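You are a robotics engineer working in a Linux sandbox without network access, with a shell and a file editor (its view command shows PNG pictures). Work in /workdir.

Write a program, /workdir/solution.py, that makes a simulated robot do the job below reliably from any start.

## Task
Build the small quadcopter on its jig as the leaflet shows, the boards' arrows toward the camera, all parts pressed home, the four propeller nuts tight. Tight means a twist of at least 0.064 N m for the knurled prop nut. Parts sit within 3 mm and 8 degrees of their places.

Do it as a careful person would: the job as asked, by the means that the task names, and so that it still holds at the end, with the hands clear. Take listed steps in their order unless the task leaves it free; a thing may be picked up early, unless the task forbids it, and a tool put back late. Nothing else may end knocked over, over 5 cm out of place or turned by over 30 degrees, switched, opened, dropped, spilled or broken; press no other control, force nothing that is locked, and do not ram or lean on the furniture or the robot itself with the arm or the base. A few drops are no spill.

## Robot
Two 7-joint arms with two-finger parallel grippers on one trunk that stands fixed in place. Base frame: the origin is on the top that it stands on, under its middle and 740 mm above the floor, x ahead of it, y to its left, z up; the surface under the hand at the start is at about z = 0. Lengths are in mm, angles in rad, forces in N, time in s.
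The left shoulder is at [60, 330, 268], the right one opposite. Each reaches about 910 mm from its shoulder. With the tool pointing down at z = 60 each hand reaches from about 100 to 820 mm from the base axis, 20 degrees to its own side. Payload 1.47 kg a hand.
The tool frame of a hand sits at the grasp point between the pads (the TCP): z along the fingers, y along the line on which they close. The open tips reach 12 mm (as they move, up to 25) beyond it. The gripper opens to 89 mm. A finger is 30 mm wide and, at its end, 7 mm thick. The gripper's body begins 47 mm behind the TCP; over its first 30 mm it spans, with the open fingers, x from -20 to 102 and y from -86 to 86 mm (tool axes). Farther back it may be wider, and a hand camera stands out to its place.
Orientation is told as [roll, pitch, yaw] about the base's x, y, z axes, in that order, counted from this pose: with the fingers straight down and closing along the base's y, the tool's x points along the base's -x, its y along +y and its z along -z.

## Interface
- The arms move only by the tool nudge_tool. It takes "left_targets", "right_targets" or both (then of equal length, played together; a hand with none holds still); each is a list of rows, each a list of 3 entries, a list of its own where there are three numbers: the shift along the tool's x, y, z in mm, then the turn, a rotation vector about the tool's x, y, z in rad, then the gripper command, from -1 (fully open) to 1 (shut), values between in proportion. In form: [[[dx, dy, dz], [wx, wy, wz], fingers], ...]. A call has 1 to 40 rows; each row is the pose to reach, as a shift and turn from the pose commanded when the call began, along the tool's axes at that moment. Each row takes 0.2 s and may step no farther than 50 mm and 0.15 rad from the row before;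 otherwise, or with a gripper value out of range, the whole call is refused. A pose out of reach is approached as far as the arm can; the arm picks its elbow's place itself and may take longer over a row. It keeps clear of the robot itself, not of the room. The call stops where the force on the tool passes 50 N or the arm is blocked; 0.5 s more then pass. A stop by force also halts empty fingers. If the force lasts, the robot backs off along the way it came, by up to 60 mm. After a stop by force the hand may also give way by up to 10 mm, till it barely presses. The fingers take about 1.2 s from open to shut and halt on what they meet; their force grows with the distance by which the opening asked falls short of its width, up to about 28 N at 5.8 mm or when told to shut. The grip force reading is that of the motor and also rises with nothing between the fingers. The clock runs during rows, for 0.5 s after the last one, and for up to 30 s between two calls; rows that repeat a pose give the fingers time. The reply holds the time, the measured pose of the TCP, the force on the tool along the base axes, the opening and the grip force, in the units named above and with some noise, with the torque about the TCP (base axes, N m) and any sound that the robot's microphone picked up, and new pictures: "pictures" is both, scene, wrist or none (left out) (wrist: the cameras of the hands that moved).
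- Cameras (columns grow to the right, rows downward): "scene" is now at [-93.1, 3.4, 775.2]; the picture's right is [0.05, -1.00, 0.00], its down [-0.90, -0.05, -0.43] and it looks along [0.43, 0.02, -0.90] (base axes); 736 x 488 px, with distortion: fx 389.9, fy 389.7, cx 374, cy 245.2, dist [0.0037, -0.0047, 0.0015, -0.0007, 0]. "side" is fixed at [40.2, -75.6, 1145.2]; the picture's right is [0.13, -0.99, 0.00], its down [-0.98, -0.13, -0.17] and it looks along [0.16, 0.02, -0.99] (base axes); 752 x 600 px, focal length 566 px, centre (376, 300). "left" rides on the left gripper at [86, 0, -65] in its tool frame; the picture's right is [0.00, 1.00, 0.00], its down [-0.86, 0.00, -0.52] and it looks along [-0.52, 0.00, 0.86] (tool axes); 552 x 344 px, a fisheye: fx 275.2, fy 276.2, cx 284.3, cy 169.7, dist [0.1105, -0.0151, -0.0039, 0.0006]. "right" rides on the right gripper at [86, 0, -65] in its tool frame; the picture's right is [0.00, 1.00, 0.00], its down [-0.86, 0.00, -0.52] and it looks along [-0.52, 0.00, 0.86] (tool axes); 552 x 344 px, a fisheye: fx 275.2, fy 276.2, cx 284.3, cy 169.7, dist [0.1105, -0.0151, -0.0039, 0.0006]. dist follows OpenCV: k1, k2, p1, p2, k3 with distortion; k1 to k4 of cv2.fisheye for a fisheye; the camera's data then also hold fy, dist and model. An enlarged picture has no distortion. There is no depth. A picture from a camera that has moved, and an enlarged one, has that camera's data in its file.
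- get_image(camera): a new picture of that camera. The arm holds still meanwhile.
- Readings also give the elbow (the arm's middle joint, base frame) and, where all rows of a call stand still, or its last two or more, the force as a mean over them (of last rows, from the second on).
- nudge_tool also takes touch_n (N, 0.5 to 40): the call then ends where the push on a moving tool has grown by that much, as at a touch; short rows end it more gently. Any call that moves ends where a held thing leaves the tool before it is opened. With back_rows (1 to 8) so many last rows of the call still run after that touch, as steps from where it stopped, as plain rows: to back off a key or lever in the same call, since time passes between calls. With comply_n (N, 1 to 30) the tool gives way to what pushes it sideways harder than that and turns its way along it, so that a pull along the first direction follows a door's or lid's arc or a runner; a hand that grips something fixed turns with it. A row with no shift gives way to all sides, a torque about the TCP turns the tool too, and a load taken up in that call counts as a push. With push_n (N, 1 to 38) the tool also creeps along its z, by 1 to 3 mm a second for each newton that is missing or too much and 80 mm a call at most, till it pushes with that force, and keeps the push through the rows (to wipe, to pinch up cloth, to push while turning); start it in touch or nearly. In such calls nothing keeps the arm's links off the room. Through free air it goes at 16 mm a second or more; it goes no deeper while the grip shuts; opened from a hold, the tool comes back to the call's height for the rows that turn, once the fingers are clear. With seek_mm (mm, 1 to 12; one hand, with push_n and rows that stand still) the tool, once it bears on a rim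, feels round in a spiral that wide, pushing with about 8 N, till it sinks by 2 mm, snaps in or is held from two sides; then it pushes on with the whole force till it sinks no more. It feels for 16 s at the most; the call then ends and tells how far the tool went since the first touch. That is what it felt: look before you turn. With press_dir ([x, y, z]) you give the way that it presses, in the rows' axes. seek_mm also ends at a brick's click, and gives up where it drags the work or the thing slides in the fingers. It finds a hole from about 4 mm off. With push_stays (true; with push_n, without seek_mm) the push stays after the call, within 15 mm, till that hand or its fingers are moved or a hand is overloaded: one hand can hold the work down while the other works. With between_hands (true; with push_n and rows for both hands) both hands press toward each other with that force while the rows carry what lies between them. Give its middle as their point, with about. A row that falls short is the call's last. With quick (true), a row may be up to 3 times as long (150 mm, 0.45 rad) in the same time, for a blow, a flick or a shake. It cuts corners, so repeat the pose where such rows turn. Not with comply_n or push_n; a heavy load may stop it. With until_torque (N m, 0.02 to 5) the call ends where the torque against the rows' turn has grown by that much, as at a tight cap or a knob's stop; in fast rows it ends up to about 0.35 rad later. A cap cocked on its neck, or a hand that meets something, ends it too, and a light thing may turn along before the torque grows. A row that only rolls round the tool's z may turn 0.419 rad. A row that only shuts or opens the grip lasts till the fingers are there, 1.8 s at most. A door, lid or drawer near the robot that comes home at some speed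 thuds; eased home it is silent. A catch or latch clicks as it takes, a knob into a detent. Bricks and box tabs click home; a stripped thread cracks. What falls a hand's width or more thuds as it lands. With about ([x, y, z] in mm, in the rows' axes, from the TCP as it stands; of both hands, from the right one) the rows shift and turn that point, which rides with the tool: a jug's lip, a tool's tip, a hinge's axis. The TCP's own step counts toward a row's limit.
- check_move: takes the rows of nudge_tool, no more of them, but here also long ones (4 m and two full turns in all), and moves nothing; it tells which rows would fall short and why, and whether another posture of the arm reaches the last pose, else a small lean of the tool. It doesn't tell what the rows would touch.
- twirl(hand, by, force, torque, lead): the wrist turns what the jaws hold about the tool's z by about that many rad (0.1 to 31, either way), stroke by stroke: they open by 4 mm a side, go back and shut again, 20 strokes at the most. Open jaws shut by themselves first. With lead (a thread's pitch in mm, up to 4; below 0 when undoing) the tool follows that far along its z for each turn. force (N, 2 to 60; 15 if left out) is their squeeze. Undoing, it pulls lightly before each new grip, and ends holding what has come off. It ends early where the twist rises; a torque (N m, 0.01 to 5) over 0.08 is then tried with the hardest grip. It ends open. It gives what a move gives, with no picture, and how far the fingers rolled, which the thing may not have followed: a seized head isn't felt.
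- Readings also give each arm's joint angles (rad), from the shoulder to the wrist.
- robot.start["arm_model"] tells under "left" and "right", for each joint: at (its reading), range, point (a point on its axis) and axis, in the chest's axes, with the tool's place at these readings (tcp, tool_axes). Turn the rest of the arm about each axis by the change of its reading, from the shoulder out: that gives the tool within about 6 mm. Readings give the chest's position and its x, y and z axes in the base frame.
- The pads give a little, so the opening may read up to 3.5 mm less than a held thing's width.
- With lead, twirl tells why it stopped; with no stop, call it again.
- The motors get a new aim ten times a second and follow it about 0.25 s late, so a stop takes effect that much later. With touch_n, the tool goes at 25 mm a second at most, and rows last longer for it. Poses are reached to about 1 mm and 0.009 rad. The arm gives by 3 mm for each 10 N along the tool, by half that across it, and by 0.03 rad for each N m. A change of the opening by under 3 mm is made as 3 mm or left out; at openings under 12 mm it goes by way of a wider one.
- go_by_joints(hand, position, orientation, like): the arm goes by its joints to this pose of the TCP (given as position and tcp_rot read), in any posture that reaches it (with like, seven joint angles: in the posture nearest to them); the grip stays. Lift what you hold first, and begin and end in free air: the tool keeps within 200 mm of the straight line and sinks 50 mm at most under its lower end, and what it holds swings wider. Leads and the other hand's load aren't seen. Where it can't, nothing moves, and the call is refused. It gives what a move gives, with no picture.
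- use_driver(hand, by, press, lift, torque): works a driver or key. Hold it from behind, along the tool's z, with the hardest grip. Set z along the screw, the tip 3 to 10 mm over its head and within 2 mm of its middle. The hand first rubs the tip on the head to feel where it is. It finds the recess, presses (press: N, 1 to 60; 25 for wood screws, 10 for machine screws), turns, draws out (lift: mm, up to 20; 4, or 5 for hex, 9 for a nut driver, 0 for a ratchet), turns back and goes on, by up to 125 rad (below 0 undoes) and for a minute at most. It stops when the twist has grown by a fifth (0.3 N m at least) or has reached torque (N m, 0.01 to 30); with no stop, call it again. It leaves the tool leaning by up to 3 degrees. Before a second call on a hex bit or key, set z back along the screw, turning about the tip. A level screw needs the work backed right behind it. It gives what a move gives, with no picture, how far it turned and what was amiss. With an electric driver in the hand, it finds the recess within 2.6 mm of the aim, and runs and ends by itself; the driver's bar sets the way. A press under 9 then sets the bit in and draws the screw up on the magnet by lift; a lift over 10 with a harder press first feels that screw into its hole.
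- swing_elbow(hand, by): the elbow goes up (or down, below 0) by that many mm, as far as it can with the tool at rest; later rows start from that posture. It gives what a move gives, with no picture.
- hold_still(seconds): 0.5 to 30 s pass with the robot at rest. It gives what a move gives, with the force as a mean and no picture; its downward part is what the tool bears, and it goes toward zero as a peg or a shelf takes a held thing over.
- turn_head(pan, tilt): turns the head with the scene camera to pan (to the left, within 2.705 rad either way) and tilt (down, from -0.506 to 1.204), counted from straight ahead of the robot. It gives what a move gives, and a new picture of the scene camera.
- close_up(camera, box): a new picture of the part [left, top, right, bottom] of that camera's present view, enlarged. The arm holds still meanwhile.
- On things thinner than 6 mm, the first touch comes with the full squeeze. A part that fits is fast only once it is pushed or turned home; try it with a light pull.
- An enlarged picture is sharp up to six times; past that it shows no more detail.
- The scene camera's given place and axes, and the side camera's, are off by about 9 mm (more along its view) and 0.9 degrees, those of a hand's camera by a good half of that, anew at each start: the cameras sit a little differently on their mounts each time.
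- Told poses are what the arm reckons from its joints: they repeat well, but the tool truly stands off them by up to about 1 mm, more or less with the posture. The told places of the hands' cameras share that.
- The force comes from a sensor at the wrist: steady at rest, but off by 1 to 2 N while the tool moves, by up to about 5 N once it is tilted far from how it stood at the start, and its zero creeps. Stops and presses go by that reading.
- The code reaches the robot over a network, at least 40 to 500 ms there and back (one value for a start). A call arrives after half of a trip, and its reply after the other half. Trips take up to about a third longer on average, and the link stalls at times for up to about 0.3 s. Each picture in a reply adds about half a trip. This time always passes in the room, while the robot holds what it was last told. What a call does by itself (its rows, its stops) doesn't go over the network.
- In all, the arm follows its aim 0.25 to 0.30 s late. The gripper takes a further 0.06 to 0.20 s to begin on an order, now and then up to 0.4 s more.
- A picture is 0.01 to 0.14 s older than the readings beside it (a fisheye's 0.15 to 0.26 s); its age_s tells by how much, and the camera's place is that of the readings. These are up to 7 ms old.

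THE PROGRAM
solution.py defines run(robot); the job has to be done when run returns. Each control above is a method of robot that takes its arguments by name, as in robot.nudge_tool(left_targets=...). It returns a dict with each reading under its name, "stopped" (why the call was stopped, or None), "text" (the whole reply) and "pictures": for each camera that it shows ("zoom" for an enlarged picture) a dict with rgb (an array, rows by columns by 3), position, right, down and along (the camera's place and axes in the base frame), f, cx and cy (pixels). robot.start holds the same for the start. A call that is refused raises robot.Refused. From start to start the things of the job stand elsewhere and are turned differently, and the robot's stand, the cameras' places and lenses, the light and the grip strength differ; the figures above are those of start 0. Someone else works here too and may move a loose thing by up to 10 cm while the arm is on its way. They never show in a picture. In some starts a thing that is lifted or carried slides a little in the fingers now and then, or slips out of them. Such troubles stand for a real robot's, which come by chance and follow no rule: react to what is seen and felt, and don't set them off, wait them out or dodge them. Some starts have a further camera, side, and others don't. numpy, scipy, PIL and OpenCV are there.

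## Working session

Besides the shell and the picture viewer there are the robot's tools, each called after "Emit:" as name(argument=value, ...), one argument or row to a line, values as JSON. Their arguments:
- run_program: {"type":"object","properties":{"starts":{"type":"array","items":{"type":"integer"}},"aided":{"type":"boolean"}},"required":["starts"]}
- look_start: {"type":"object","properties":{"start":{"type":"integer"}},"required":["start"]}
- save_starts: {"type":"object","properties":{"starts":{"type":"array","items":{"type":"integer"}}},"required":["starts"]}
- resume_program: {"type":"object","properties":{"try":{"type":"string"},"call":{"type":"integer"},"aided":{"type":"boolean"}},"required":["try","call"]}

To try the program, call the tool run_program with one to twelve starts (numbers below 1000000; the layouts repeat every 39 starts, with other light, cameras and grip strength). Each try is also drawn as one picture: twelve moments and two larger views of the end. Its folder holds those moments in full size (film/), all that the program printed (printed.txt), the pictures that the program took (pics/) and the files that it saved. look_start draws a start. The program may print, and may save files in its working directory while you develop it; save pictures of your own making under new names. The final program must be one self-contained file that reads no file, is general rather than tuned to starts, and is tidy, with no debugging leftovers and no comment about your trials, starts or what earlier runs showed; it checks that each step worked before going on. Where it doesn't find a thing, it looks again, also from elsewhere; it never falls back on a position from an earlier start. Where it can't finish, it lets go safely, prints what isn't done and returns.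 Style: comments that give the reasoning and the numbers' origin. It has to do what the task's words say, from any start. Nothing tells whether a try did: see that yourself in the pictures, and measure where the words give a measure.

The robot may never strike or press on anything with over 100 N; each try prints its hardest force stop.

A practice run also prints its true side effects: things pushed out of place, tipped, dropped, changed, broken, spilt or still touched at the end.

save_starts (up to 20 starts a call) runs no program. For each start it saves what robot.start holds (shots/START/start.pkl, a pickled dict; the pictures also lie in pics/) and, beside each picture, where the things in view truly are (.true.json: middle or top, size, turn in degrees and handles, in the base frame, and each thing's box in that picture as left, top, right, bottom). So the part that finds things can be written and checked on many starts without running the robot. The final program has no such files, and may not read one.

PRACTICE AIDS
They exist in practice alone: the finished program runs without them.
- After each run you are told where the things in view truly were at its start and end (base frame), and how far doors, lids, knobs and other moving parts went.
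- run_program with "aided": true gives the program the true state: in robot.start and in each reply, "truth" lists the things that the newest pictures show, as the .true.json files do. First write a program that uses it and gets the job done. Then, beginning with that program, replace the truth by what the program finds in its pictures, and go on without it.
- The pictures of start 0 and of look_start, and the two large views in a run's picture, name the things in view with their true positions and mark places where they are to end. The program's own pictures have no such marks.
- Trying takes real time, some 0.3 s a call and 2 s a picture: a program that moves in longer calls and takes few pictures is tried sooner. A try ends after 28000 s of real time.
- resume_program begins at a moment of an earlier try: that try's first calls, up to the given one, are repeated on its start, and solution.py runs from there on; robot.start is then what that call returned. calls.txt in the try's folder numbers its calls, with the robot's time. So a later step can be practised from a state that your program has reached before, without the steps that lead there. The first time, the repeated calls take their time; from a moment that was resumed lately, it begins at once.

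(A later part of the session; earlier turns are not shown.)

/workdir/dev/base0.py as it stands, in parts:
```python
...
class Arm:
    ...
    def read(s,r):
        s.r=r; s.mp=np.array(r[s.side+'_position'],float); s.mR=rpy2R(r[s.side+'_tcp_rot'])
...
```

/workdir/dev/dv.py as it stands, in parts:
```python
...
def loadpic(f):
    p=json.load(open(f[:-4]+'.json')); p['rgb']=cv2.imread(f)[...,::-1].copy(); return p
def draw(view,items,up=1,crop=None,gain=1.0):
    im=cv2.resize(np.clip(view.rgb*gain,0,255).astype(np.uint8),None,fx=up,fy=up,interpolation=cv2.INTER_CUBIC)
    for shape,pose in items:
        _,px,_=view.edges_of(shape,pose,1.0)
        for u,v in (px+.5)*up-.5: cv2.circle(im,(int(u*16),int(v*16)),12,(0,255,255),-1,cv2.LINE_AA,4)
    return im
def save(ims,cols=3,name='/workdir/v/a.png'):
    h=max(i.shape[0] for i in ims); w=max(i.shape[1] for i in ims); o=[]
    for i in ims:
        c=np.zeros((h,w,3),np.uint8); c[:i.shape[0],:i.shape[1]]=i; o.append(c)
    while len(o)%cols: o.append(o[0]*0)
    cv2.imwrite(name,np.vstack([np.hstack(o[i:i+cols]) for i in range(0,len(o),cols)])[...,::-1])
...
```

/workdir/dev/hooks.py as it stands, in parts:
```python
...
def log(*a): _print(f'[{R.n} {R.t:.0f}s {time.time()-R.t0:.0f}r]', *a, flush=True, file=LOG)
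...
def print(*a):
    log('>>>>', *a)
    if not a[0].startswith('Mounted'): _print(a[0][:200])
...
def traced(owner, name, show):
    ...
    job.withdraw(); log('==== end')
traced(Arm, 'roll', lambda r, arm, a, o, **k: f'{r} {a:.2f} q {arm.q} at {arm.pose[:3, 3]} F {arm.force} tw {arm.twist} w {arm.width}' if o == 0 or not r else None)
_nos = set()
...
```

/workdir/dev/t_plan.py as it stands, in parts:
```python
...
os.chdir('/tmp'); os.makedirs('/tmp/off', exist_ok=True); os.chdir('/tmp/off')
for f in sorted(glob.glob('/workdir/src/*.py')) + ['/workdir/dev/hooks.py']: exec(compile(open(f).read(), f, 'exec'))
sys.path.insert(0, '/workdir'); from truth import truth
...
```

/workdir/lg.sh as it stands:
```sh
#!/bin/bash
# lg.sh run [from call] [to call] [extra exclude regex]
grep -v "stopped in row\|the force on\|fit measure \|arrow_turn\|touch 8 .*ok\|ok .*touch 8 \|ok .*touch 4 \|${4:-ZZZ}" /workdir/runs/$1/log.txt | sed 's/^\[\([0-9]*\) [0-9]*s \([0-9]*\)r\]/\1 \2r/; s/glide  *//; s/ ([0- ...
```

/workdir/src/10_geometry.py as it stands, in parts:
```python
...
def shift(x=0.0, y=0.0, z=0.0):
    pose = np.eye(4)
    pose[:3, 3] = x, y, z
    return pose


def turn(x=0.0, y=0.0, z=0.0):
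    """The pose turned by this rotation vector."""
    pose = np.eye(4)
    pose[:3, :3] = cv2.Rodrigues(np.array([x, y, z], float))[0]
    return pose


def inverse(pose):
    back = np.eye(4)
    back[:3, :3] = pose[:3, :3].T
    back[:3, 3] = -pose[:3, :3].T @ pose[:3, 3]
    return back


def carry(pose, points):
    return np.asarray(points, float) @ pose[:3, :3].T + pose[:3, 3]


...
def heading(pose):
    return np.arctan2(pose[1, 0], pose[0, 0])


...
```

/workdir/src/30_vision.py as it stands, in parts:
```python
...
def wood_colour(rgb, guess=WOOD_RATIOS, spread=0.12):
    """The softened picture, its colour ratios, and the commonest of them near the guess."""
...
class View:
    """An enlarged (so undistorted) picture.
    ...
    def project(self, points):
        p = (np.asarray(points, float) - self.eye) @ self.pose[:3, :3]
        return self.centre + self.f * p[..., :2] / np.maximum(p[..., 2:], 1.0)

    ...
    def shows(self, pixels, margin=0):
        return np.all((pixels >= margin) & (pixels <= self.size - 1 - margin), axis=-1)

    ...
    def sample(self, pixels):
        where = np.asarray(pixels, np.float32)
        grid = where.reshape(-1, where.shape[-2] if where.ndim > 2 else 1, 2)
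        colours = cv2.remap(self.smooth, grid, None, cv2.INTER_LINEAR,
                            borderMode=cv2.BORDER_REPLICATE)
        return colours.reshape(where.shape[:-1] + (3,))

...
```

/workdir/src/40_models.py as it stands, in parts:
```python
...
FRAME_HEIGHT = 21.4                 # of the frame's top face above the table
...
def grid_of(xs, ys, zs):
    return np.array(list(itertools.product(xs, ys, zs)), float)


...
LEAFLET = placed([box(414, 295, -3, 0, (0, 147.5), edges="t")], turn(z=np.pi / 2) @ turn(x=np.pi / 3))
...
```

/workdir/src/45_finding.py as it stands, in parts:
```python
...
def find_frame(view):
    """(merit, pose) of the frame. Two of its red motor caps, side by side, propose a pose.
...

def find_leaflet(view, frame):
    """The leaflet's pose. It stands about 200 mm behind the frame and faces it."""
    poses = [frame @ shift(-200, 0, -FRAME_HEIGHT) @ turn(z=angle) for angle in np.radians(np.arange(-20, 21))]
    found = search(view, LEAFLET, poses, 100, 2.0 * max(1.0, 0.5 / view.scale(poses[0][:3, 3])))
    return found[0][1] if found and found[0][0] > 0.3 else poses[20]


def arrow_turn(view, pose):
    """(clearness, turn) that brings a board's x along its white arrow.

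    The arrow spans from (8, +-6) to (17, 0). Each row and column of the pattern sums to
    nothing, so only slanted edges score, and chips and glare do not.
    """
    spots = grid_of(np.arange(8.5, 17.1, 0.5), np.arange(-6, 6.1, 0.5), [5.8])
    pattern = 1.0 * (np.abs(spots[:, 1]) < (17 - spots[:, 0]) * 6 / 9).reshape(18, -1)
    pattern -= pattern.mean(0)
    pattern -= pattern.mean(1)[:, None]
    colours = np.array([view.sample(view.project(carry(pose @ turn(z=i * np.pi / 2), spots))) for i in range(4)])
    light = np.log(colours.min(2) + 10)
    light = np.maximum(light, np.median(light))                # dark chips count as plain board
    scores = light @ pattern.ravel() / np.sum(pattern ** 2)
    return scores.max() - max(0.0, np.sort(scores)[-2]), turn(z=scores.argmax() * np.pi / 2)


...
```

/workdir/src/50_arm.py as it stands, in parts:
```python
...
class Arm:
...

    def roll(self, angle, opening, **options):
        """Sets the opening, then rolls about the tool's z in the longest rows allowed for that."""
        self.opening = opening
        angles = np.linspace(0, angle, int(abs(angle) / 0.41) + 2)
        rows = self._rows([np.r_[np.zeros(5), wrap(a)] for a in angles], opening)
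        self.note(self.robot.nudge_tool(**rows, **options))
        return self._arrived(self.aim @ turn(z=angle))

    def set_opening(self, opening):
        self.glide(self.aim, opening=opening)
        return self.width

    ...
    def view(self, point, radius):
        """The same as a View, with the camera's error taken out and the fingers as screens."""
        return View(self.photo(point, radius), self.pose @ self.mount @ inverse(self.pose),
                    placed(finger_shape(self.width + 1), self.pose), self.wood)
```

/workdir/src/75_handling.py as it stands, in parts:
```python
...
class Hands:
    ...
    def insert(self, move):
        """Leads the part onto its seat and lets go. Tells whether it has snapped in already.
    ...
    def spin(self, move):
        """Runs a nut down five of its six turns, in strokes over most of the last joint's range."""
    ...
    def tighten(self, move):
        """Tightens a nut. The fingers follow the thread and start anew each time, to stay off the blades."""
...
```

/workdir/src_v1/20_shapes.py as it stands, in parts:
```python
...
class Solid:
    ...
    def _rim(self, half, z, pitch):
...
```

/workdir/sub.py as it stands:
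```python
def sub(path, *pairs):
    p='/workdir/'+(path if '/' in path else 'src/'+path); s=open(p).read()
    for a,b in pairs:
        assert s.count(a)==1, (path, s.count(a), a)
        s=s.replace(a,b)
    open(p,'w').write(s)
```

```bash
cd /workdir && cat src/70_planning.py
```

```text
# ---------------------------------------------------------------------------------------------
# Choosing how to take a part and where to set it.
# ---------------------------------------------------------------------------------------------

MARGINS = (5.0, 0.0), (2.5, 3.0)    # room for each finger beside the part, and what it costs
RELEASE_MARGIN = 2.5
TIPPED = np.radians(12)             # a part stood up is let go this far from upright; it rights itself
EASY_COST = 14                      # beyond it, a way round by a free spot of the table is weighed too
FINISHED_RADIUS = 135               # of the quadcopter with its guards
ANTENNA_HEAD = 58.2                 # from the antenna's foot to the middle of its head, where it is taken

# pose: the tool's, in the part's axes. width: the part's, between the pads.
Grip = collections.namedtuple("Grip", "cost pose width")


def finger_pose(width, x, z, tilt):
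    """The tool's pose with the +x corner of its tips at (x, 0, z), tilted about y."""
    return shift(x, 0, z) @ turn(y=tilt) @ FINGERS_DOWN @ shift(FINGER_HALF_WIDTH, 0, -tip_reach(width))


def sides_as_it_lies(part):
    """The level pose on the table under where the part is taken, and its sides (see Kind) about that."""
    kind = part.kind
    if not part.is_lying():
        return np.eye(4), kind.sides
    foot = shift(kind.cloud[:, 0].max(), 0, ANTENNA_HEAD if kind is ANTENNA else kind.middle[2]) @ turn(y=-np.pi / 2)
    return foot, all_round(2 if kind is ANTENNA else 4, kind.sides[0][1], 0.9)


def upright_grips(part):
    """The grips from straight above. The receiver sits so near a standoff that some take it off centre."""
    foot, sides = sides_as_it_lies(part)
    return [Grip(0.2 * abs(aside) + (width - sides[0][1]) / 15,
                 foot @ turn(z=angle) @ finger_pose(width, FINGER_HALF_WIDTH + aside, tips, 0), width)
            for angle, width, tips in sides for aside in ((0, -2.5, 2.5) if part.kind is RECEIVER else (0,))]


def fetching_grips(part):
    """All grips that serve to fetch a part from an awkward place, as by an arm's base or the head's post.

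    They may be tilted, off centre, or askew, so that the part turns as the pads close on it.
    """
    foot, sides = sides_as_it_lies(part)
    ways = [((width - sides[0][1]) / 15, foot @ turn(z=angle), width, tips) for angle, width, tips in sides]
    for angle in np.arange(24) * np.pi / 12:
        x, y, _ = carry(inverse(foot @ turn(z=angle)), part.kind.cloud).T
        y = y[np.abs(x) < FINGER_HALF_WIDTH + 2]
        if np.ptp(y) < 1.5 * sides[0][1] and all(abs(wrap(angle - side[0])) > 0.1 for side in sides):
            ways.append((8, foot @ turn(z=angle) @ shift(y=(y.min() + y.max()) / 2), np.ceil(np.ptp(y)), 1.2))
    # A tilted finger is centred on the part 5 mm above its low corner.
    return upright_grips(part) + [
        Grip(cost + 12 * tilt + 0.8 * aside,
             middle @ finger_pose(width, 5 / np.tan(2 * tilt) + aside, tips, tilt) @ turn(z=flip), width)
        for (cost, middle, width, tips), tilt, aside, flip
        in itertools.product(ways, (0.2, 0.35, 0.5, 0.65, 0.85), (0, 6), (0, np.pi))]


def raising_grips(kind, slants):
    """The grips that stand up a part lying on its +x side; slant is the tool's angle from the part's z."""
    grips, width = [], kind.sides[0][1]
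    for slant, flip in itertools.product(slants, (0, np.pi)):
        depth = kind.cloud[:, 0].max() - 0.8
        if kind is ANTENNA:
            along = ANTENNA_HEAD - depth / np.tan(2 * slant)
        else:
            # The tips' other corner has to clear the table when the part stands.
            along = (2 * FINGER_HALF_WIDTH * np.sin(slant - TIPPED) + 0.7) / np.cos(TIPPED)
        grips.append(Grip(5 * abs(slant - slants[0]), finger_pose(width, depth, along, -slant) @ turn(z=flip), width))
    return grips


class Move:
    """An arm takes a part with a grip, opened by margin a side, and sets it at goal."""

    def __init__(self, cost, arm, part, grip, margin, goal):
        self.cost, self.arm, self.part, self.margin, self.goal = cost, arm, part, margin, goal
        self.kind, self.grip, self.width = part.kind, grip.pose, grip.width
        self.after = goal                   # how a part that is set on the table comes to rest
        self.seat = self.on_frame = None    # for a move onto the frame: the goal in the frame's axes


class Planner:
    def __init__(self, mover):
        self.mover, self.room = mover, mover.room

    def picks(self, part, grips):
        """(cost, arm, grip, margin) for each way to take a part, the cheapest first.

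        Weighing the risk takes time, so it waits till a way comes up. The result can be copied.
        """
        mover, room, pose = self.mover, self.room, part.pose
        cloud = room.cloud_near(part.centre(), [part])
        ways = list(itertools.product(grips, MARGINS, mover.arms))
        queue = sorted((grip.cost + dearer + mover.arm_cost(arm, pose @ grip.pose), False, i)
                       for i, (grip, (_, dearer), arm) in enumerate(ways))

        def in_order():
            while queue and queue[0][0] < np.inf:
                cost, weighed, i = heapq.heappop(queue)
                grip, (margin, _), arm = ways[i]
                tool, opening = pose @ grip.pose, grip.width + 2 * margin
                if not weighed:
                    heapq.heappush(queue, (cost + room.risk(tool, opening, grip.width, cloud), True, i))
                elif mover.workable(arm, tool, opening):
                    yield cost, arm, grip, margin
        return itertools.tee(in_order(), 1)[0]

    def best_move(self, part, picks, goals):
        """The cheapest move of a part to one of these poses, which lie at one place; or None."""
        mover, room, known, best, rivals = self.mover, self.room, {}, None, 0
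        cloud = room.cloud_near(carry(goals[0], part.kind.middle), [part])

        def setting_cost(arm, grip, goal):
            tool = goal @ grip.pose
            key = grip.width, *np.rint(tool[:3] * [20, 20, 20, 1]).ravel()
            if key not in known:
                known[key] = room.risk(tool, grip.width + 2 * RELEASE_MARGIN, grip.width, cloud)
            return known[key] + mover.arm_cost(arm, tool) - ARM_CHANGE_COST * (arm is not mover.active)

        for cost, arm, grip, margin in itertools.islice(copy.copy(picks), 60):
            if best and (cost > best.cost or rivals > 5):
                break
            rivals += best is not None
            for more, goal in sorted(((setting_cost(arm, grip, goal), goal) for goal in goals), key=lambda e: e[0]):
                if cost + more >= (best.cost if best else np.inf):
                    break
                if mover.workable(arm, goal @ grip.pose, grip.width + 2 * RELEASE_MARGIN):
                    best = Move(cost + more, arm, part, grip, margin, goal)
        return best

    def to_seat(self, part, seat):
        """The move onto a seat. The antenna is taken on a slant, so that the hand can raise it."""
        grips = raising_grips(part.kind, (0.55, 0.68)) if part.is_lying() else upright_grips(part)
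        move = self.best_move(part, self.picks(part, grips), [self.room.frame @ pose for pose in seat.poses])
        if move:
            move.seat, move.on_frame = seat, inverse(self.room.frame) @ move.goal
        return move

    def free_spots(self, part):
        """The table's roomiest spots in easy reach, apart from one another."""
        mover, room = self.mover, self.room
        points = room.table_points(12)
        taken = np.vstack([points[~room.seen_free(points)]] + [other.cloud()[::10] for other in room.likely()])
        from_frame = np.linalg.norm(points - room.frame[:3, 3], axis=1)
        roominess = np.min([spatial.KDTree(taken[:, :2]).query(points[:, :2])[0], from_frame - FINISHED_RADIUS]
                           + [solid.distance(points) for solid in room.rack.values()]
                           + [solid.distance(points) - 60 for solid in room.tall], axis=0)
        costs = from_frame / 100 - np.minimum(roominess, part.kind.radius + 45) / 8
        # Beside and behind the head's post the arms hardly get through.
        costs[(roominess < part.kind.radius + 12) | (points[:, 0] < 140)] = np.inf
        for i in np.flatnonzero(costs < np.inf):
            costs[i] += min(mover.arm_cost(arm, shift(*points[i])) for arm in mover.arms)
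        for _ in range(5):
            spot = points[costs.argmin()]
            if costs.min() < np.inf:
                yield spot * [1, 1, 0]
            costs[np.linalg.norm(points - spot, axis=1) < 90] = np.inf

    def to_table(self, part, seat=None, stand_up=False):
        """A move to a free spot. With a seat, the part can go on from there, which counts in the cost."""
        kind = part.kind
        if stand_up:
            edge = shift(kind.cloud[:, 0].max())
            grips, let_go, rest = raising_grips(kind, (0.7, 0.83)), edge @ turn(y=TIPPED) @ inverse(edge), np.eye(4)
        else:
            grips, let_go = fetching_grips(part), kind.rests[0] if part.is_lying() else np.eye(4)
            rest = let_go
        picks, origin, best = self.picks(part, grips), shift(*-carry(rest, kind.middle)[:2]), None
        if next(copy.copy(picks), None) is None:
            return None
        spots = [[shift(*spot) @ turn(z=angle) @ origin @ let_go for angle in np.arange(12) * np.pi / 6]
                 for spot in self.free_spots(part)]
        # The spots take turns, each time with the part turned another way.
        for count, goals in enumerate(spots * 12):
            move = self.best_move(part, picks, goals) if goals else None
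            goals[:] = [goal for goal in goals if move and goal is not move.goal]
            if move:
                move.after = move.goal @ inverse(let_go) @ rest
                onward = self.cost_from(part, move.after, seat) if seat else 0
                move.cost += onward
                if move.cost < (best.cost if best else np.inf):
                    best = move
                if onward < EASY_COST or (best and count > 8):
                    break
        return best

    def direct_move(self, part, seat):
        """The move to the seat, or the one that stands the part up if it has to stand first."""
        if part.is_lying() and part.kind is not ANTENNA:
            return self.to_table(part, seat, stand_up=True)
        return self.to_seat(part, seat)

    def cost_from(self, part, pose, seat):
        """What the way to its seat would cost if the part lay at this pose."""
        now, part.pose = part.pose, pose
        move = self.direct_move(part, seat)
        part.pose = now
        return move.cost if move else np.inf

    def next_move(self, part, seat, attempt):
        """The move that brings a part to its seat, or nearer to that; or None.

        A detour has to gain more with each attempt, lest the part wander from spot to spot.
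        """
        move = self.direct_move(part, seat)
        if move is None or move.cost > EASY_COST:
            detour = self.to_table(part, seat)
            if detour and (move is None or detour.cost < move.cost - 6 - 4 * attempt):
                move = detour
        return move

    def neighbours(self, part, within):
        """The loose parts that lie within that many mm of this one, seen from above; the nearest first."""
        tree = spatial.KDTree(part.cloud()[:, :2])
        gaps = [(tree.query(other.cloud()[:, :2], distance_upper_bound=within)[0].min(), other)
                for other in self.room.likely() if other is not part and self.room.needed(other.kind)]
        return [other for gap, other in sorted(gaps, key=lambda entry: entry[0]) if gap < within]

    def crowding(self, seat):
        """The loose parts that a part on this seat would touch or shut in."""
        future = Part(seat.kind, self.room.frame @ seat.poses[0])
        touched, near = self.neighbours(future, 4), self.neighbours(future, 25)
        self.room.mounted.append(Part(seat.kind, seat.poses[0]))
        crowded = [other for other in near
                   if other in touched or not any(self.picks(other, upright_grips(other)))]
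        self.room.mounted.pop()
        return crowded
```

```bash
cd /workdir && cat src/75_handling.py src/80_job.py
```

```text
# ---------------------------------------------------------------------------------------------
# Handling a part: every step is checked by the fingers, the wrist's force or a picture.
# ---------------------------------------------------------------------------------------------

TIGHT = 0.064               # N m, as the task asks
THREAD_PITCH = 0.8          # of the M5 shafts


class Hands:
    def __init__(self, mover, lookout):
        self.mover, self.lookout, self.room = mover, lookout, mover.room
        self.held = None                    # the Move whose part has left the table and not arrived

    # Taking and carrying

    @staticmethod
    def holds(move):
        """The pads give, so the opening reads up to 3.5 mm under the part's width. One taken askew may turn."""
        if move.arm.squeeze < 8:
            move.arm.set_opening(0)
        return move.kind.sides[0][1] - 4.5 < move.arm.width < move.width + 1.5

    def check_hold(self, move):
        if not self.holds(move):
            raise Trouble(f"the {move.kind.name} has slipped out")

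    def ban(self, move, tool, reason):
        """Keeps the planner from choosing this pose of the hand again."""
        self.mover.failed.append((move.arm, tool))
        raise Trouble(reason)

    def pick(self, move):
        arm, part, kind = move.arm, move.part, move.kind
        tool, opening = part.pose @ move.grip, move.width + 2 * move.margin
        part.measured = False               # whatever happens now, it needs a new look afterwards
        self.lookout.take_up(arm)
        self.mover.travel(arm, self.mover.lifted(arm, tool))
        arm.set_opening(opening)
        if not arm.can_glide(tool):
            self.ban(move, tool, f"the {arm.side} arm cannot get down to the {kind.name}")
        # A last look from just above, in the posture of the grasp, takes out the arm's own error
        # and shows whether someone has moved the part meanwhile.
        tips = carry(tool, hand_model(move.width, move.width)[1])[:, 2].min()
        rise = max(part.cloud()[:, 2].max(), 20) + 12 - tips
        if not arm.glide(shift(z=rise) @ tool, pace=25):
            self.ban(move, tool, f"the hand was stopped above the {kind.name}")
        view = arm.view(part.centre(), kind.radius + 8)
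        slack = 1.5, 1.5, 0.2, 0.002, 0.002, 0.01 if kind.period else 0.001
        fit = best_fit(view, kind.shape, [part.pose], 4, slack)
        if fit.share < 0.5:
            raise Trouble(f"the {kind.name} has moved")
        part.pose = fit.pose
        tool = part.pose @ move.grip
        arm.glide(shift(z=rise - 7) @ tool, pace=10)
        if not arm.glide(tool, pace=2.5, touch_n=4):
            if arm.pose[2, 3] - tool[2, 3] > 2:
                self.ban(move, tool, f"the fingers met something beside the {kind.name}")
            arm.glide(shift(z=1.0) @ arm.pose)
        arm.set_opening(0)
        if not self.holds(move):
            arm.set_opening(opening)
            self.ban(move, tool, f"the fingers missed the {kind.name}")
        # The pads centre the part between them; along x and z it is where it lay.
        move.grip = move.grip @ shift(*(inverse(tool) @ arm.pose)[:3, 3] * [1, 0, 1])
        self.room.loose.remove(part)
        self.held = move
        arm.glide(shift(z=14) @ arm.aim, pace=5)
        self.check_hold(move)

    def carry_over(self, move, height):
        """Carries the part to that height above its goal."""
        arm, tool, load = move.arm, move.goal @ move.grip, carry(inverse(move.grip), move.kind.cloud)
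        self.mover.travel(arm, self.mover.lifted(arm, tool, load), load)
        self.check_hold(move)
        arrived = arm.glide(shift(z=height) @ tool, pace=5, touch_n=8)
        self.check_hold(move)
        if not arrived:
            self.ban(move, tool, f"the {move.kind.name} was stopped on its way down")

    @staticmethod
    def measure_grip(move, view):
        """Finds in a picture how the part sits in the fingers; it may have slid or swung there."""
        arm = move.arm
        pads, expected = arm.pose @ shift(z=tip_reach(move.width) - 5), arm.pose @ inverse(move.grip)
        poses = [shift(z=-drop) @ pads @ turn(y=swing) @ inverse(pads) @ expected
                 for drop in (0, 2, 4, 7) for swing in (0, -0.07, 0.07, -0.15, 0.15)]
        fit = best_fit(view, move.kind.shape, poses, 3, (1.0, 0.5, 0.5, 0.004, 0.008, 0.005), pads)
        if fit.share > 0.4:
            move.grip = inverse(fit.pose) @ arm.pose

    # Setting down on the table

    def put_down(self, move, insist=False):
        arm, part = move.arm, move.part
        self.carry_over(move, 25)
        self.measure_grip(move, arm.view(carry(arm.pose @ inverse(move.grip), move.kind.middle), move.kind.radius + 8))
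        tool = move.goal @ move.grip
        arm.glide(shift(z=8) @ tool, pace=10)
        if not arm.glide(shift(z=-1.5) @ tool, pace=0.8, touch_n=2.5):
            if arm.pose[2, 3] - tool[2, 3] > 4 and not insist:
                self.ban(move, tool, f"something lies under the {move.kind.name}")
            arm.glide(shift(z=0.5) @ arm.pose)
        arm.set_opening(move.width + 2 * move.margin)
        self.held, part.pose = None, move.after
        self.room.loose.append(part)
        arm.glide(shift(z=35) @ arm.aim, pace=12)

    def recover(self):
        """Empties the hand after a trouble: puts the part back, or notes where it must have fallen."""
        move = self.held
        if move is None:
            return
        arm, part = move.arm, move.part
        arm.set_opening(0)
        if self.holds(move):
            move.goal = move.after = part.pose
            try:
                self.put_down(move, insist=True)
                return
            except Trouble:
                if self.holds(move):
                    raise
        way = carry(arm.pose @ inverse(move.grip), move.kind.middle) - part.centre()
        self.room.loose.append(Part(move.kind, shift(*way[:2]) @ part.pose))
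        self.held, self.mover.failed = None, []

    # Mounting

    def align(self, move):
        """Measures the part in the fingers and its seat in one picture, so that the camera's error cancels."""
        arm, kind = move.arm, move.kind
        held = carry(arm.pose @ inverse(move.grip), kind.middle)
        view = arm.view((held + move.goal[:3, 3] + [0, 0, move.seat.entry]) / 2, max(kind.radius + 10, 36))
        self.measure_grip(move, view)
        view.screens += placed(kind.shape, arm.pose @ inverse(move.grip))
        slack = 1, 1, 0.4, 0.001, 0.001, 0.002
        frame = refine([view], self.room.assembly(), arm.frame, slack, shift(*move.goal[:3, 3])).pose
        move.goal = frame @ move.on_frame

    def height_on_seat(self, move, expected):
        """How far above its place a picture shows the part; inf if it does not show it there."""
        arm, kind = move.arm, move.kind
        view = arm.view(carry(move.goal, kind.middle), max(kind.radius + 10, 36))
        view.screens += placed(self.room.assembly(), move.goal @ inverse(move.on_frame))
        poses = [shift(z=height) @ move.goal for height in (expected, *np.arange(0, move.seat.entry + 2, 2.5))]
        fit = best_fit(view, kind.shape, poses, 1.5, (0.5, 0.5, 1.5, 0.01, 0.01, 0.03 if kind.period else 0.001))
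        return fit.pose[2, 3] - move.goal[2, 3] if fit.share > 0.4 else np.inf

    def clear_of(self, move, height):
        """Lifts the open fingers till their tips are that high above the part's place."""
        rise = move.goal[2, 3] + height - move.arm.lowest()
        if rise > 1:
            move.arm.glide(shift(z=rise) @ move.arm.aim, pace=8)

    def insert(self, move):
        """Leads the part onto its seat and lets go. Tells whether it has snapped in already.

        A picture is least sure along its sight, so further tries are shifted that way.
        """
        arm, seat, kind = move.arm, move.seat, move.kind
        self.carry_over(move, seat.entry + 14)
        for offset in (0, 0, 1.2, -1.2, 2.4, -2.4):
            self.align(move)
            tool = shift(*levelled(arm.aim)[:3, 0] * offset) @ move.goal @ move.grip
            arm.glide(shift(z=seat.entry + 3) @ tool, pace=5)
            # The arm gives under the push, so the aim lies deeper.
            if arm.glide(shift(z=-2 - 0.7 * seat.push) @ tool, pace=1.2, touch_n=seat.push):
                arm.glide(shift(z=arm.pose[2, 3] - tool[2, 3]) @ tool, pace=4)
            snapped = arm.heard_snap()
            self.check_hold(move)
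            if arm.pose[2, 3] - tool[2, 3] < seat.let_go:
                arm.set_opening(move.width + 2 * RELEASE_MARGIN)
                self.clear_of(move, (kind.press[1] if kind.press else kind.cloud[:, 2].max()) + 11)
                if self.height_on_seat(move, seat.rest) < seat.rest + 2.5:
                    self.held = None
                    return snapped
                arm.glide(shift(z=seat.rest) @ tool, pace=2.5, touch_n=4)
                arm.set_opening(0)
            print(f"The {kind.name} did not go down; leading it on anew.")
            arm.glide(shift(z=seat.entry + 14) @ tool, pace=5)
            self.check_hold(move)
        raise Trouble(f"the {kind.name} does not go onto its seat")

    @staticmethod
    def upright_over(move, height, opening):
        """The tool's pose with the fingers straight down and their tips that high above the part's place."""
        aside = (move.goal @ inverse(move.on_frame))[:3, 0] * move.seat.aside
        return shift(*move.goal[:3, 3] + aside + [0, 0, height + tip_reach(opening)]) @ levelled(move.arm.aim)

    def press(self, move):
        """Presses the part with the fingertips, harder step by step, till it snaps past its catch.

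        The catches take 17 to 28 N. The arm gives on a slant, so each step takes back the drift.
        """
        arm, (opening, height) = move.arm, move.kind.press
        home = self.upright_over(move, height, opening)
        arm.glide(shift(z=max(11, arm.lowest() - move.goal[2, 3] - height)) @ home, pace=15)
        arm.glide(shift(z=5.5) @ home, pace=5)
        arm.set_opening(opening)
        idle, aim = arm.force, home
        for _ in range(12):
            push = arm.force - idle
            aim = shift(*(home - arm.pose)[:2, 3] + 0.15 * push[:2], -np.clip((40 - push[2]) / 5, 1.5, 3.5)) @ aim
            arm.glide(aim, pace=1.5)
            snapped, left = arm.heard_snap(), arm.pose[2, 3] - home[2, 3]
            if snapped or arm.reply["stopped"] or (arm.force - idle)[2] > 36 or left < -5:
                break
        arm.glide(shift(z=left) @ home, pace=4)
        if arm.width > opening + 5:
            arm.set_opening(move.width + 2 * RELEASE_MARGIN)
        arm.glide(shift(z=12) @ home, pace=5)
        if not snapped and abs(left) > 3:
            raise Hopeless(f"the {move.kind.name} cannot be pressed home")

    def bears_twist(self, move):
        """Turns a nut on in small steps with the hardest grip. Tells whether it took the twist asked for."""
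        arm = move.arm
        idle = arm.twist
        arm.set_opening(0)
        for _ in range(16):
            # A step adds 0.02 to 0.1 N m on a nut that is down.
            arm.glide(*[arm.aim @ turn(z=0.012)] * 3)
            if arm.twist - idle > 1.3 * TIGHT:
                break
        tight = arm.twist - idle > 1.3 * TIGHT
        arm.set_opening(move.width + 8)
        return tight

    def spin(self, move):
        """Runs a nut down five of its six turns, in strokes over most of the last joint's range."""
        arm, end = move.arm, move.arm.kin.limits[6, 1] - 0.3
        arm.glide(self.upright_over(move, 6.5, move.width), opening=move.width + 8, pace=8)
        for _ in range(int(5.3 * np.pi / end)):
            if not (arm.roll(-end - arm.q[6], move.width + 8) and arm.roll(2 * end, 0, until_torque=TIGHT)):
                break
        arm.roll(-end / 2 - arm.q[6], move.width + 8)

    def tighten(self, move):
        """Tightens a nut. The fingers follow the thread and start anew each time, to stay off the blades."""
        arm = move.arm
        self.spin(move)
        for _ in range(6):
            arm.glide(self.upright_over(move, 6.5, move.width), opening=move.width + 8, pace=8)
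            if arm.twirl(by=31, force=15, torque=1.17 * TIGHT, lead=THREAD_PITCH):
                arm.glide(self.upright_over(move, 4, move.width), pace=8)
                if self.bears_twist(move):
                    self.clear_of(move, 25)
                    if self.height_on_seat(move, 0) < 2.5:
                        return
        raise Hopeless("the nut does not run down tight")


# ---------------------------------------------------------------------------------------------
# The job.
# ---------------------------------------------------------------------------------------------

class Job:
    def __init__(self, robot):
        self.mover = Mover(robot)
        self.lookout = Lookout(robot, self.mover)
        self.planner = self.hands = None

    def survey(self):
        self.lookout.survey()
        self.planner, self.hands = Planner(self.mover), Hands(self.mover, self.lookout)

    def clear_away(self, parts):
        """The move that takes the first of these parts that can be gripped to a free spot, or None."""
        moves = (self.planner.to_table(self.lookout.examine(part)) for part in parts)
        return next(filter(None, moves), None)

    def next_move(self, seat, attempt):
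        """The next move toward having a part on this seat. What is in the way goes first."""
        planner = self.planner
        move = self.clear_away(planner.crowding(seat))
        if move is None:
            part = self.lookout.find(seat.kind)
            leaning_on_it = [other for other in planner.neighbours(part, 2) if other.kind is ANTENNA]
            move = (self.clear_away(leaning_on_it) or planner.next_move(part, seat, attempt)
                    or self.clear_away(planner.neighbours(part, 40)))
            if move is None:
                part.measured, self.mover.failed = False, []
                raise Trouble(f"the {seat.kind.name} cannot be gripped")
        return move

    def bring(self, seat):
        """Brings a part onto a seat. Gives that move, and whether the part snapped in."""
        self.mover.failed = []
        for attempt in range(20):
            try:
                move = self.next_move(seat, attempt)
                self.hands.pick(move)
                if move.seat:
                    return move, self.hands.insert(move)
                self.hands.put_down(move)
            except Trouble as trouble:
                print(f"Trying anew: {trouble}.")
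                self.hands.recover()
        raise Hopeless(f"the {seat.kind.name} cannot be brought to its seat")

    def mount(self, seat):
        move, snapped = self.bring(seat)
        if seat.kind.press and not snapped:
            self.hands.press(move)
        if seat.kind is NUT:
            self.hands.tighten(move)
        self.mover.room.mounted.append(Part(seat.kind, move.on_frame))

    def withdraw(self):
        """Sets down what is still held and parks the working arm."""
        if self.hands:
            self.hands.recover()
            self.mover.use(None)


def run(robot):
    job, to_do = Job(robot), list(SEATS)
    try:
        job.survey()
        while to_do:
            job.mount(to_do[0])
            print(f"Mounted: {to_do.pop(0).name}.")
    except (Trouble, Hopeless, robot.Refused) as reason:
        print(f"Stopping, since {reason}. Not done: {'; '.join(seat.name for seat in to_do)}.")
    try:
        job.withdraw()
    except (Trouble, robot.Refused) as reason:
        print(f"The hand is not parked, since {reason}.")
```

```bash
cd /workdir && W=170 ./lg.sh 019_start92 570 760 | grep -v "fit \|look_round\|is_allowed" | head -120
```

```text
570 1165r ==== step 14 nut at x 60, y 66 of the frame
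574 1171r next_move left nut[217,-80,7]84 cost 2.5 w 16.3 margin 5.0 lean 0.00->0.00 goal [319.34 213.21 46.4 ] seat
583 1179r pick width 16.8 force 27.9
589 1191r stop touch 10 off [-0.04 0.04 13.16] F [0.7, 0.3, 0.7] w 16.8 sq 28.3
594 1200r roll False -4.26 q [-0.9 -1.5 1.35 2.75 1.34 1.59 3.06] at [319.3 213.3 78.3] F [ 0.9 0.5 -0.3] tw 0.01 w 23.9
595 1201r roll False -4.44 q [-0.9 -1.5 1.34 2.75 1.34 1.59 3.06] at [319.4 213.3 78.8] F [ 0.7 0.4 -0.3] tw 0.01 w 23.9
597 1286r twirl ['fingers rolled: 21.118', 'strokes: 7']
597 1286r twirl False at [321.2 212.3 76.8]
599 1373r twirl ['fingers rolled: 16.127', 'strokes: 8', 'stopped: the twist at the wrist rose to the torque asked for']
599 1373r twirl True at [320.5 213. 76.9]
602 1379r twist 0.1 w 16.8
605 1384r ==== step 15 nut at x 60, y -66 of the frame
609 1389r next_move left nut[234,168,7]86 cost 3.2 w 16.3 margin 5.0 lean 0.00->0.00 goal [348.77 341.89 46.4 ] seat
618 1398r pick width 16.8 force 27.7
624 1415r stop touch 10 off [-0.26 0.04 13.69] F [0.0, 0.8, 0.3] w 16.8 sq 28.4
630 1424r roll False 5.51 q [-0.16 -0.33 0.14 2.87 0.08 0.61 -0.56] at [348.7 341.9 77.5] F [0.3 0.1 0.1] tw 0.02 w 16.4
633 1515r twirl ['fingers rolled: 19.548', 'strokes: 7']
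633 1515r twirl False at [348.6 341.4 75.5]
635 1607r twirl ['fingers rolled: 15.708', 'strokes: 6']
635 1607r twirl False at [349.2 341.7 74.5]
637 1636r twirl ['fingers rolled: 2.321', 'strokes: 3', 'stopped: the twist at the wrist rose to the torque asked for']
637 1636r twirl True at [348.9 341.4 78.6]
640 1642r twist 0.11 w 16.8
643 1645r ==== step 16 nut at x -60, y -66 of the frame
647 1652r next_move left nut[185,-125,7]94 cost 4.0 w 16.3 margin 5.0 lean 0.00->0.00 goal [465.75 315.13 46.4 ] seat
656 1662r pick width 16.4 force 27.4
662 1681r stop touch 10 off [ 0.36 0.06 13.19] F [0.7, 0.6, 0.2] w 16.4 sq 28.3
668 1705r roll False 5.51 q [-1.34 1.82 1.82 2.34 -1.58 1.92 -3.06] at [466.3 315. 78.6] F [ 2.8 -0.9 0. ] tw -0.03 w 16.0
669 1707r roll False 1.69 q [-1.35 1.82 1.82 2.34 -1.58 1.92 -3.06] at [465.7 315.9 78.5] F [ 0.5 0.4 -0.2] tw -0.01 w 24.4
671 1803r twirl ['fingers rolled: 18.5', 'strokes: 7']
671 1803r twirl False at [466.9 315.6 75. ]
673 1888r twirl ['fingers rolled: 14.643', 'strokes: 7', 'stopped: the twist at the wrist rose to the torque asked for']
673 1888r twirl True at [466.8 314.5 76.5]
676 1893r twist 0.09 w 16.8
679 1897r ==== step 17 nut at x -60, y 66 of the frame
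726 1965r next_move left nut[203,257,7]81 cost 10.1 w 16.3 margin 5.0 lean 0.20->0.20 goal [296.82 103.66 0. ] TABLE
735 1975r pick width 16.8 force 28.1
741 1988r stop touch 2.5 off [-0.71 0.15 1.64] F [1.1, 0.3, 0.7] w 16.8 sq 27.7
748 1997r next_move left nut[296,104,7]86 cost 2.5 w 16.3 margin 5.0 lean 0.00->0.00 goal [436.31 186.45 46.4 ] seat
757 2007r pick width 16.4 force 27.4
```

```bash
cd /workdir && grep "==== " runs/019_start92/log.txt; cat dev/t_leaf.py; cat dev/dv.py; ls runs | tr '\n' ' '; df -h /workdir | tail -1
```

```text
[21 25s 73r] ==== step 0 speed control board at x 0, y 0 of the frame
[42 78s 143r] ==== step 1 flight control board at x 0, y 0 of the frame
[137 224s 386r] ==== step 2 video board at x 0, y 0 of the frame
[159 258s 441r] ==== step 3 receiver at x -60, y 0 of the frame
[219 336s 552r] ==== step 4 camera at x 66, y 0 of the frame
[297 409s 663r] ==== step 5 antenna at x -88, y 0 of the frame
[357 510s 791r] ==== step 6 guard at x 60, y 66 of the frame
[387 553s 844r] ==== step 7 guard at x 60, y -66 of the frame
[418 595s 897r] ==== step 8 guard at x -60, y -66 of the frame
[448 634s 948r] ==== step 9 guard at x -60, y 66 of the frame
[478 673s 998r] ==== step 10 teal propeller at x 60, y 66 of the frame
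[500 711s 1038r] ==== step 11 orange propeller at x 60, y -66 of the frame
[526 756s 1087r] ==== step 12 teal propeller at x -60, y -66 of the frame
[548 795s 1129r] ==== step 13 orange propeller at x -60, y 66 of the frame
[570 826s 1165r] ==== step 14 nut at x 60, y 66 of the frame
[605 1001s 1384r] ==== step 15 nut at x 60, y -66 of the frame
[643 1188s 1645r] ==== step 16 nut at x -60, y -66 of the frame
[679 1376s 1897r] ==== step 17 nut at x -60, y 66 of the frame
[782 1607s 2273r] ==== step 18 deck at x 0, y 0 of the frame
[834 1690s 2365r] ==== step 19 battery at x 0, y 0 of the frame
[869 1743s 2445r] ==== end
exec(open('/workdir/dev/dv.py').read())
ims=[]
for f in sorted(glob.glob('/workdir/runs/01[3-9]*/pics/00[1-9]_scene.png')+glob.glob('/workdir/runs/02*/pics/00[1-9]_scene.png')):
    pic=loadpic(f); wood=wood_colour(pic['rgb'])[2]; v=View(pic,wood=wood)
    doubled = dict(pic, rgb=cv2.resize(pic["rgb"], None, fx=2, fy=2, interpolation=cv2.INTER_CUBIC), **{key: 2 * pic[key] for key in ("f", "cx", "cy")})
    fr=find_frame(View(doubled,wood=wood))[1]
    L=find_leaflet(v,fr); rel=inverse(fr)@L
    poses = [fr @ shift(-200, 0, -FRAME_HEIGHT) @ turn(z=angle) for angle in np.radians(np.arange(-20, 21))]
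    found = search(v, LEAFLET, poses, 100, 2.0 * max(1.0, 0.5 / v.scale(poses[0][:3, 3])))
    print(f.split('/')[3],rel[:2,3].round(),round(heading(rel)*57.3,1),round(found[0][0],2))
    if 'start92' in f or 'start53' in f: ims.append(draw(v,[(LEAFLET,L)],1,gain=1.5))
save(ims,2)
import sys,glob,json,pickle,os
for f in sorted(glob.glob('/workdir/src/*.py')): exec(compile(open(f).read(),f,'exec'))
np.set_printoptions(precision=2,suppress=True,linewidth=160)
def loadpic(f):
    p=json.load(open(f[:-4]+'.json')); p['rgb']=cv2.imread(f)[...,::-1].copy(); return p
def draw(view,items,up=1,crop=None,gain=1.0):
    im=cv2.resize(np.clip(view.rgb*gain,0,255).astype(np.uint8),None,fx=up,fy=up,interpolation=cv2.INTER_CUBIC)
    for shape,pose in items:
        _,px,_=view.edges_of(shape,pose,1.0)
        for u,v in (px+.5)*up-.5: cv2.circle(im,(int(u*16),int(v*16)),12,(0,255,255),-1,cv2.LINE_AA,4)
    return im
def save(ims,cols=3,name='/workdir/v/a.png'):
    h=max(i.shape[0] for i in ims); w=max(i.shape[1] for i in ims); o=[]
    for i in ims:
        c=np.zeros((h,w,3),np.uint8); c[:i.shape[0],:i.shape[1]]=i; o.append(c)
    while len(o)%cols: o.append(o[0]*0)
    cv2.imwrite(name,np.vstack([np.hstack(o[i:i+cols]) for i in range(0,len(o),cols)])[...,::-1])
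def fitdims(build,dims,obs,free=None,rounds=(1.2,.8,.6,.4,.3,.3),slack=(5,5,5,.05,.05,.05),prior=1.0,verbose=True):
    """obs: list of [views, pose, (slack)]; joint fit of the dims and the poses."""
    dims=dict(dims); free=list(free or dims); d0=np.array([dims[k] for k in free]); n=len(free)
    steps=[np.zeros(6) for o in obs]; base=[o[1].copy() for o in obs]
    def P(i,s): return shift(*base[i][:3,3])@as_pose(s)@shift(*-base[i][:3,3])@base[i]
    def pts(sh,eye): 
        c=[c for s in sh for c in s.outline(eye,.7)]; return np.vstack([a for a,b in c])
    for reach in rounds:
        H=np.zeros((n+6*len(obs),)*2); g=np.zeros(len(H)); sh=build(dims); errs=[]
        shs=[build({**dims,k:dims[k]+1e-4}) for k in free]
        for i,o in enumerate(obs):
            pose=P(i,steps[i])
            for v in o[0]:
                eye=carry(inverse(pose),v.eye); p,t,seen=visible_edges(sh,eye,.7,placed(v.screens,inverse(pose)))
                px=v.project(carry(pose,p)); run=v.project(carry(pose,p+.05*t))-px; sc=v.scale(pose[:3,3])
                seen&=v.shows(px,4)&(np.linalg.norm(run,axis=1)>.015*sc); nr=unit(run)[:,::-1]*[1,-1]
                span=max(2,reach*sc); e=v.nearest_edges(px[seen],nr[seen],span); w=np.nan_to_num(np.clip(1-(e/span)**2,0,1)**2); errs.append(e/sc)
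                J=np.zeros((seen.sum(),len(H)))
                for k,s2 in enumerate(shs):
                    p2=pts(s2,eye)
                    if len(p2)==len(p): J[:,k]=(((v.project(carry(pose,p2))-px)*nr).sum(1)/1e-4)[seen]
                for k in range(6):
                    d=np.zeros(6); d[k]=1e-4; J[:,n+6*i+k]=(((v.project(carry(P(i,steps[i]+d),p))-px)*nr).sum(1)/1e-4)[seen]
                H+=J.T@(J*w[:,None]); g+=J.T@(np.nan_to_num(e)*w)
            sl=np.array(o[2] if len(o)>2 else slack,float); idx=n+6*i+np.arange(6); H[idx,idx]+=sl**-2; g[idx]-=steps[i]/sl**2
        cur=np.array([dims[k] for k in free]); H[np.arange(n),np.arange(n)]+=prior**-2; g[:n]-=(cur-d0)/prior**2
        x=np.linalg.solve(H,g)
        for k,dx in zip(free,x): dims[k]+=dx
        for i in range(len(obs)): steps[i]+=x[n+6*i:n+6*i+6]
    sd=np.sqrt(np.diag(np.linalg.inv(H)))
    if verbose: print(' '.join(f'{k}={dims[k]:.2f}({s:.2f})' for k,s in zip(free,sd))); print('inl',[round(float(np.mean(np.abs(e)<.15)),2) for e in errs])
    return dims,[P(i,s) for i,s in enumerate(steps)]
003_start0 004_start0 005_start0 006_start0 007_start0 007_start1 007_start10 007_start11 007_start2 007_start3 007_start4 007_start5 007_start6 007_start7 007_start8 007_start9 008_start0 009_start0 010_start10 010_start4 011_start10 012_start10 013_start0 013_start12 014_start39 014_start40 014_start41 014_start42 014_start43 014_start44 014_start45 014_start46 015_start39 016_start51 016_start53 017_start39 017_start40 018_start39 018_start40 019_start90 019_start92 /dev/vda        252G  3.7G   78G   5% /
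```

```bash
cd /workdir && export OMP_NUM_THREADS=1 OPENBLAS_NUM_THREADS=1 && python3 - <<'E'
import sys; sys.path.insert(0,'/workdir')
from sub import sub
s=open('src/75_handling.py').read()
i=s.index('    def spin('); j=s.index('    def tighten(')
s=s[:i]+s[j:]
s=s.replace("        self.spin(move)\n","")
open('src/75_handling.py','w').write(s)
s=open('src/50_arm.py').read()
i=s.index('    def roll('); j=s.index('    def set_opening(')
s=s[:i]+s[j:]
open('src/50_arm.py','w').write(s)
s=open('dev/hooks.py').read()
s='\n'.join(l for l in s.split('\n') if not l.startswith("traced(Arm, 'roll'"))
open('dev/hooks.py','w').write(s)
E
python3 dev/t_leaf.py; ls runs/007_start9/pics | head -20
```

```text
013_start0 [-199.   -2.] 1.0 0.97
013_start12 [-197.    0.] 0.0 0.92
014_start39 [-200.   -0.] 1.0 0.88
014_start40 [-224.   -3.] 6.0 0.6
014_start41 [-213.   -9.] 0.0 0.73
014_start42 [-227.  -11.] 1.0 0.55
014_start43 [-221.    8.] 1.0 0.62
014_start44 [-227.  -20.] -3.0 0.55
014_start45 [-206.   -0.] 1.0 0.77
014_start46 [-203.   -2.] 1.0 0.83
016_start51 [-197.   -2.] 1.0 0.75
016_start53 [-198.   -2.] 0.0 0.97
019_start90 [-218.   10.] 1.0 0.59
019_start92 [-223.   -7.] 3.0 0.56
000_left.json
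000_left.png
000_right.json
000_right.png
000_scene.json
000_scene.png
000_side.json
000_side.png
004_scene.json
004_scene.png
005_zoom.json
005_zoom.png
006_zoom.json
006_zoom.png
007_zoom.json
007_zoom.png
008_zoom.json
008_zoom.png
```

View /workdir/v/a.png

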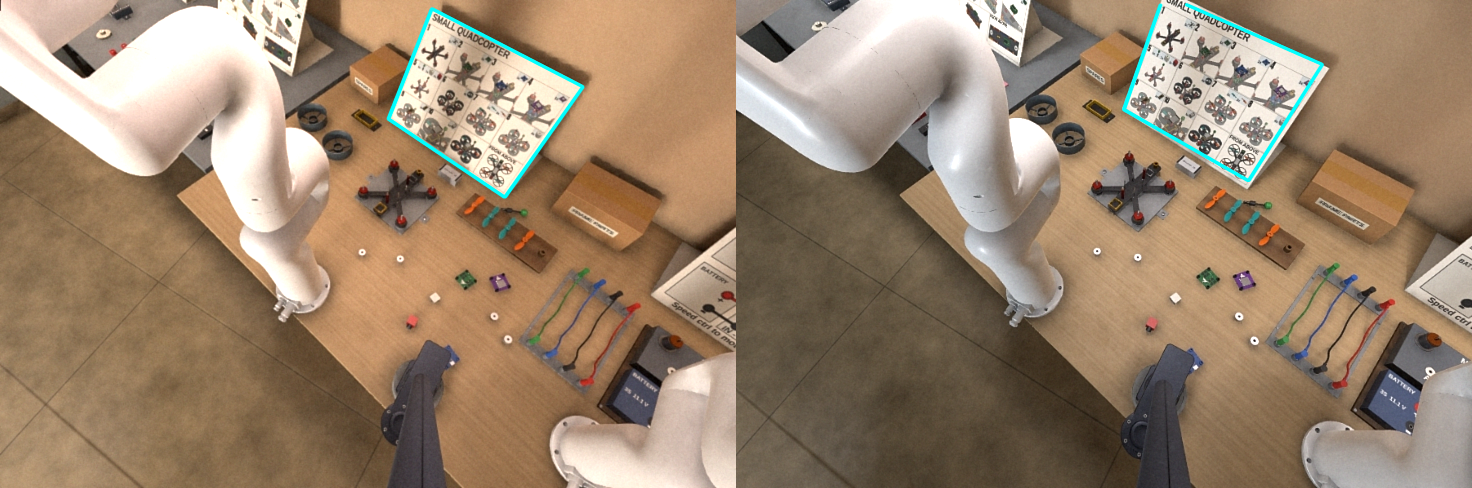

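```bash
cd /workdir && export OMP_NUM_THREADS=1 OPENBLAS_NUM_THREADS=1 && cat sub.py && python3 - <<'E'
import sys; sys.path.insert(0,'/workdir')
from sub import sub
s=open('src/45_finding.py').read()
i=s.index('def find_leaflet('); j=s.index('def arrow_turn(')
s=s[:i]+'''def find_leaflet(view, frame):
    """The leaflet's pose. It stands about 200 mm behind the frame and faces it.

    Its paper and print are less brown than the table, the wall and the boxes round it.
    """
    sheet, pose = LEAFLET[0], frame @ shift(-200, 0, -FRAME_HEIGHT)
    for step in (16, 8, 4, 2):
        rims = [np.vstack([points for points, _ in sheet.rim(sheet.half, 0, 15)]) * (1 + side * (step + 1) / sheet.half)
                for side in (-1, 1)]
        poses = [pose @ shift(x, y) @ turn(z=angle / 200) for x, y, angle in step * grid_of(*[range(-4, 5)] * 3)]
        pixels = view.project([carry(pose @ sheet.pose, rims) for pose in poses])
        red, _, blue = np.moveaxis(view.sample(pixels) + 5, -1, 0)
        contrast = np.clip(-np.diff(np.log(blue / red), axis=1), -0.25, 0.25)
        pose = poses[np.argmax((contrast * view.shows(pixels[:, 1:])).sum((1, 2)))]
    return pose


'''+s[j:]
open('src/45_finding.py','w').write(s)
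s=open('src/20_shapes.py').read().replace('_rim(','rim(');open('src/20_shapes.py','w').write(s)
E
cat > dev/t_leaf.py <<'E'
exec(open('/workdir/dev/dv.py').read())
import time
ims=[]
fs=sorted(glob.glob('/workdir/runs/007*/pics/00[1-9]_scene.png')+glob.glob('/workdir/runs/01[3-9]*/pics/00[1-9]_scene.png')+glob.glob('/workdir/runs/02*/pics/00[1-9]_scene.png'))
if len(sys.argv)>1: fs=[f'/workdir/shots/{i}/pics/000_scene.png' for i in range(39)]
for f in fs:
    pic=loadpic(f); wood=wood_colour(pic['rgb'])[2]
    K=np.array([[pic['f'],0,pic['cx']-.5],[0,pic.get('fy',pic['f']),pic['cy']-.5],[0,0,1]]); K2=K.copy(); K2[1,1]=K[0,0]
    pic['rgb']=cv2.undistort(pic['rgb'],K,np.array(pic.get('dist',[0]*5),float),None,K2); v=View(pic,wood=wood)
    doubled = dict(pic, rgb=cv2.resize(pic["rgb"], None, fx=2, fy=2, interpolation=cv2.INTER_CUBIC), **{key: 2 * pic[key] for key in ("f", "cx", "cy")})
    fr=find_frame(View(doubled,wood=wood))[1]
    if fr is None: print(f,'no frame'); continue
    t=time.time(); L=find_leaflet(v,fr); rel=inverse(fr)@L
    print(f.split('/')[3],rel[:2,3].round(),round(heading(rel)*57.3,1),round(time.time()-t,2),pic.get('dist')[0])
    c=v.project(carry(L@LEAFLET[0].pose,[0,0,0])).astype(int); im=np.pad(draw(v,[(LEAFLET,L)],1,gain=1.3),((200,200),(200,200),(0,0)))
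    ims.append(im[c[1]+200-130:c[1]+200+130,c[0]+200-140:c[0]+200+140])
save(ims,7)
E
python3 dev/t_leaf.py
```

```text
def sub(path, *pairs):
    p='/workdir/'+(path if '/' in path else 'src/'+path); s=open(p).read()
    for a,b in pairs:
        assert s.count(a)==1, (path, s.count(a), a)
        s=s.replace(a,b)
    open(p,'w').write(s)
007_start0 [-200.   -4.] 0.6 0.13 0.0037
007_start1 [-207.    2.] 4.0 0.14 0.0037
007_start10 [-210.    4.] 5.7 0.09 0.0037
007_start11 [-184.   68.] 6.9 0.1 0.0037
007_start2 [-200.   10.] 1.1 0.1 0.0037
007_start3 [-196.   -6.] 0.0 0.1 0.0037
007_start4 [-200.  -10.] 0.6 0.1 0.0037
007_start5 [-194.    4.] 1.7 0.11 0.0037
007_start6 [-222.   21.] 10.9 0.11 0.0037
007_start7 [-198.    4.] 1.1 0.14 0.0037
007_start8 [-205.    6.] 4.0 0.12 0.0037
007_start9 [-179.   39.] 8.6 0.1 0.0037
013_start0 [-200.   -4.] 0.6 0.1 0.0037
013_start12 [-195.    2.] 0.6 0.1 0.0037
014_start39 [-208.    4.] 0.6 0.1 0.0037
014_start40 [-205.  -15.] 1.1 0.11 0.0037
014_start41 [-202.   -6.] 1.1 0.13 0.0037
014_start42 [-203.  -10.] 1.1 0.14 0.0037
014_start43 [-202.   10.] -0.0 0.14 0.0037
014_start44 [-203.  -14.] -2.3 0.13 0.0037
014_start45 [-196.    4.] 1.1 0.14 0.0037
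014_start46 [-198.    0.] 0.6 0.15 0.0037
016_start51 [-192.    2.] 0.0 0.14 0.0037
016_start53 [-200.   -2.] 1.1 0.15 0.0037
019_start90 [-202.    8.] -0.0 0.14 0.0037
019_start92 [-205.  -13.] -0.0 0.14 0.0037
```

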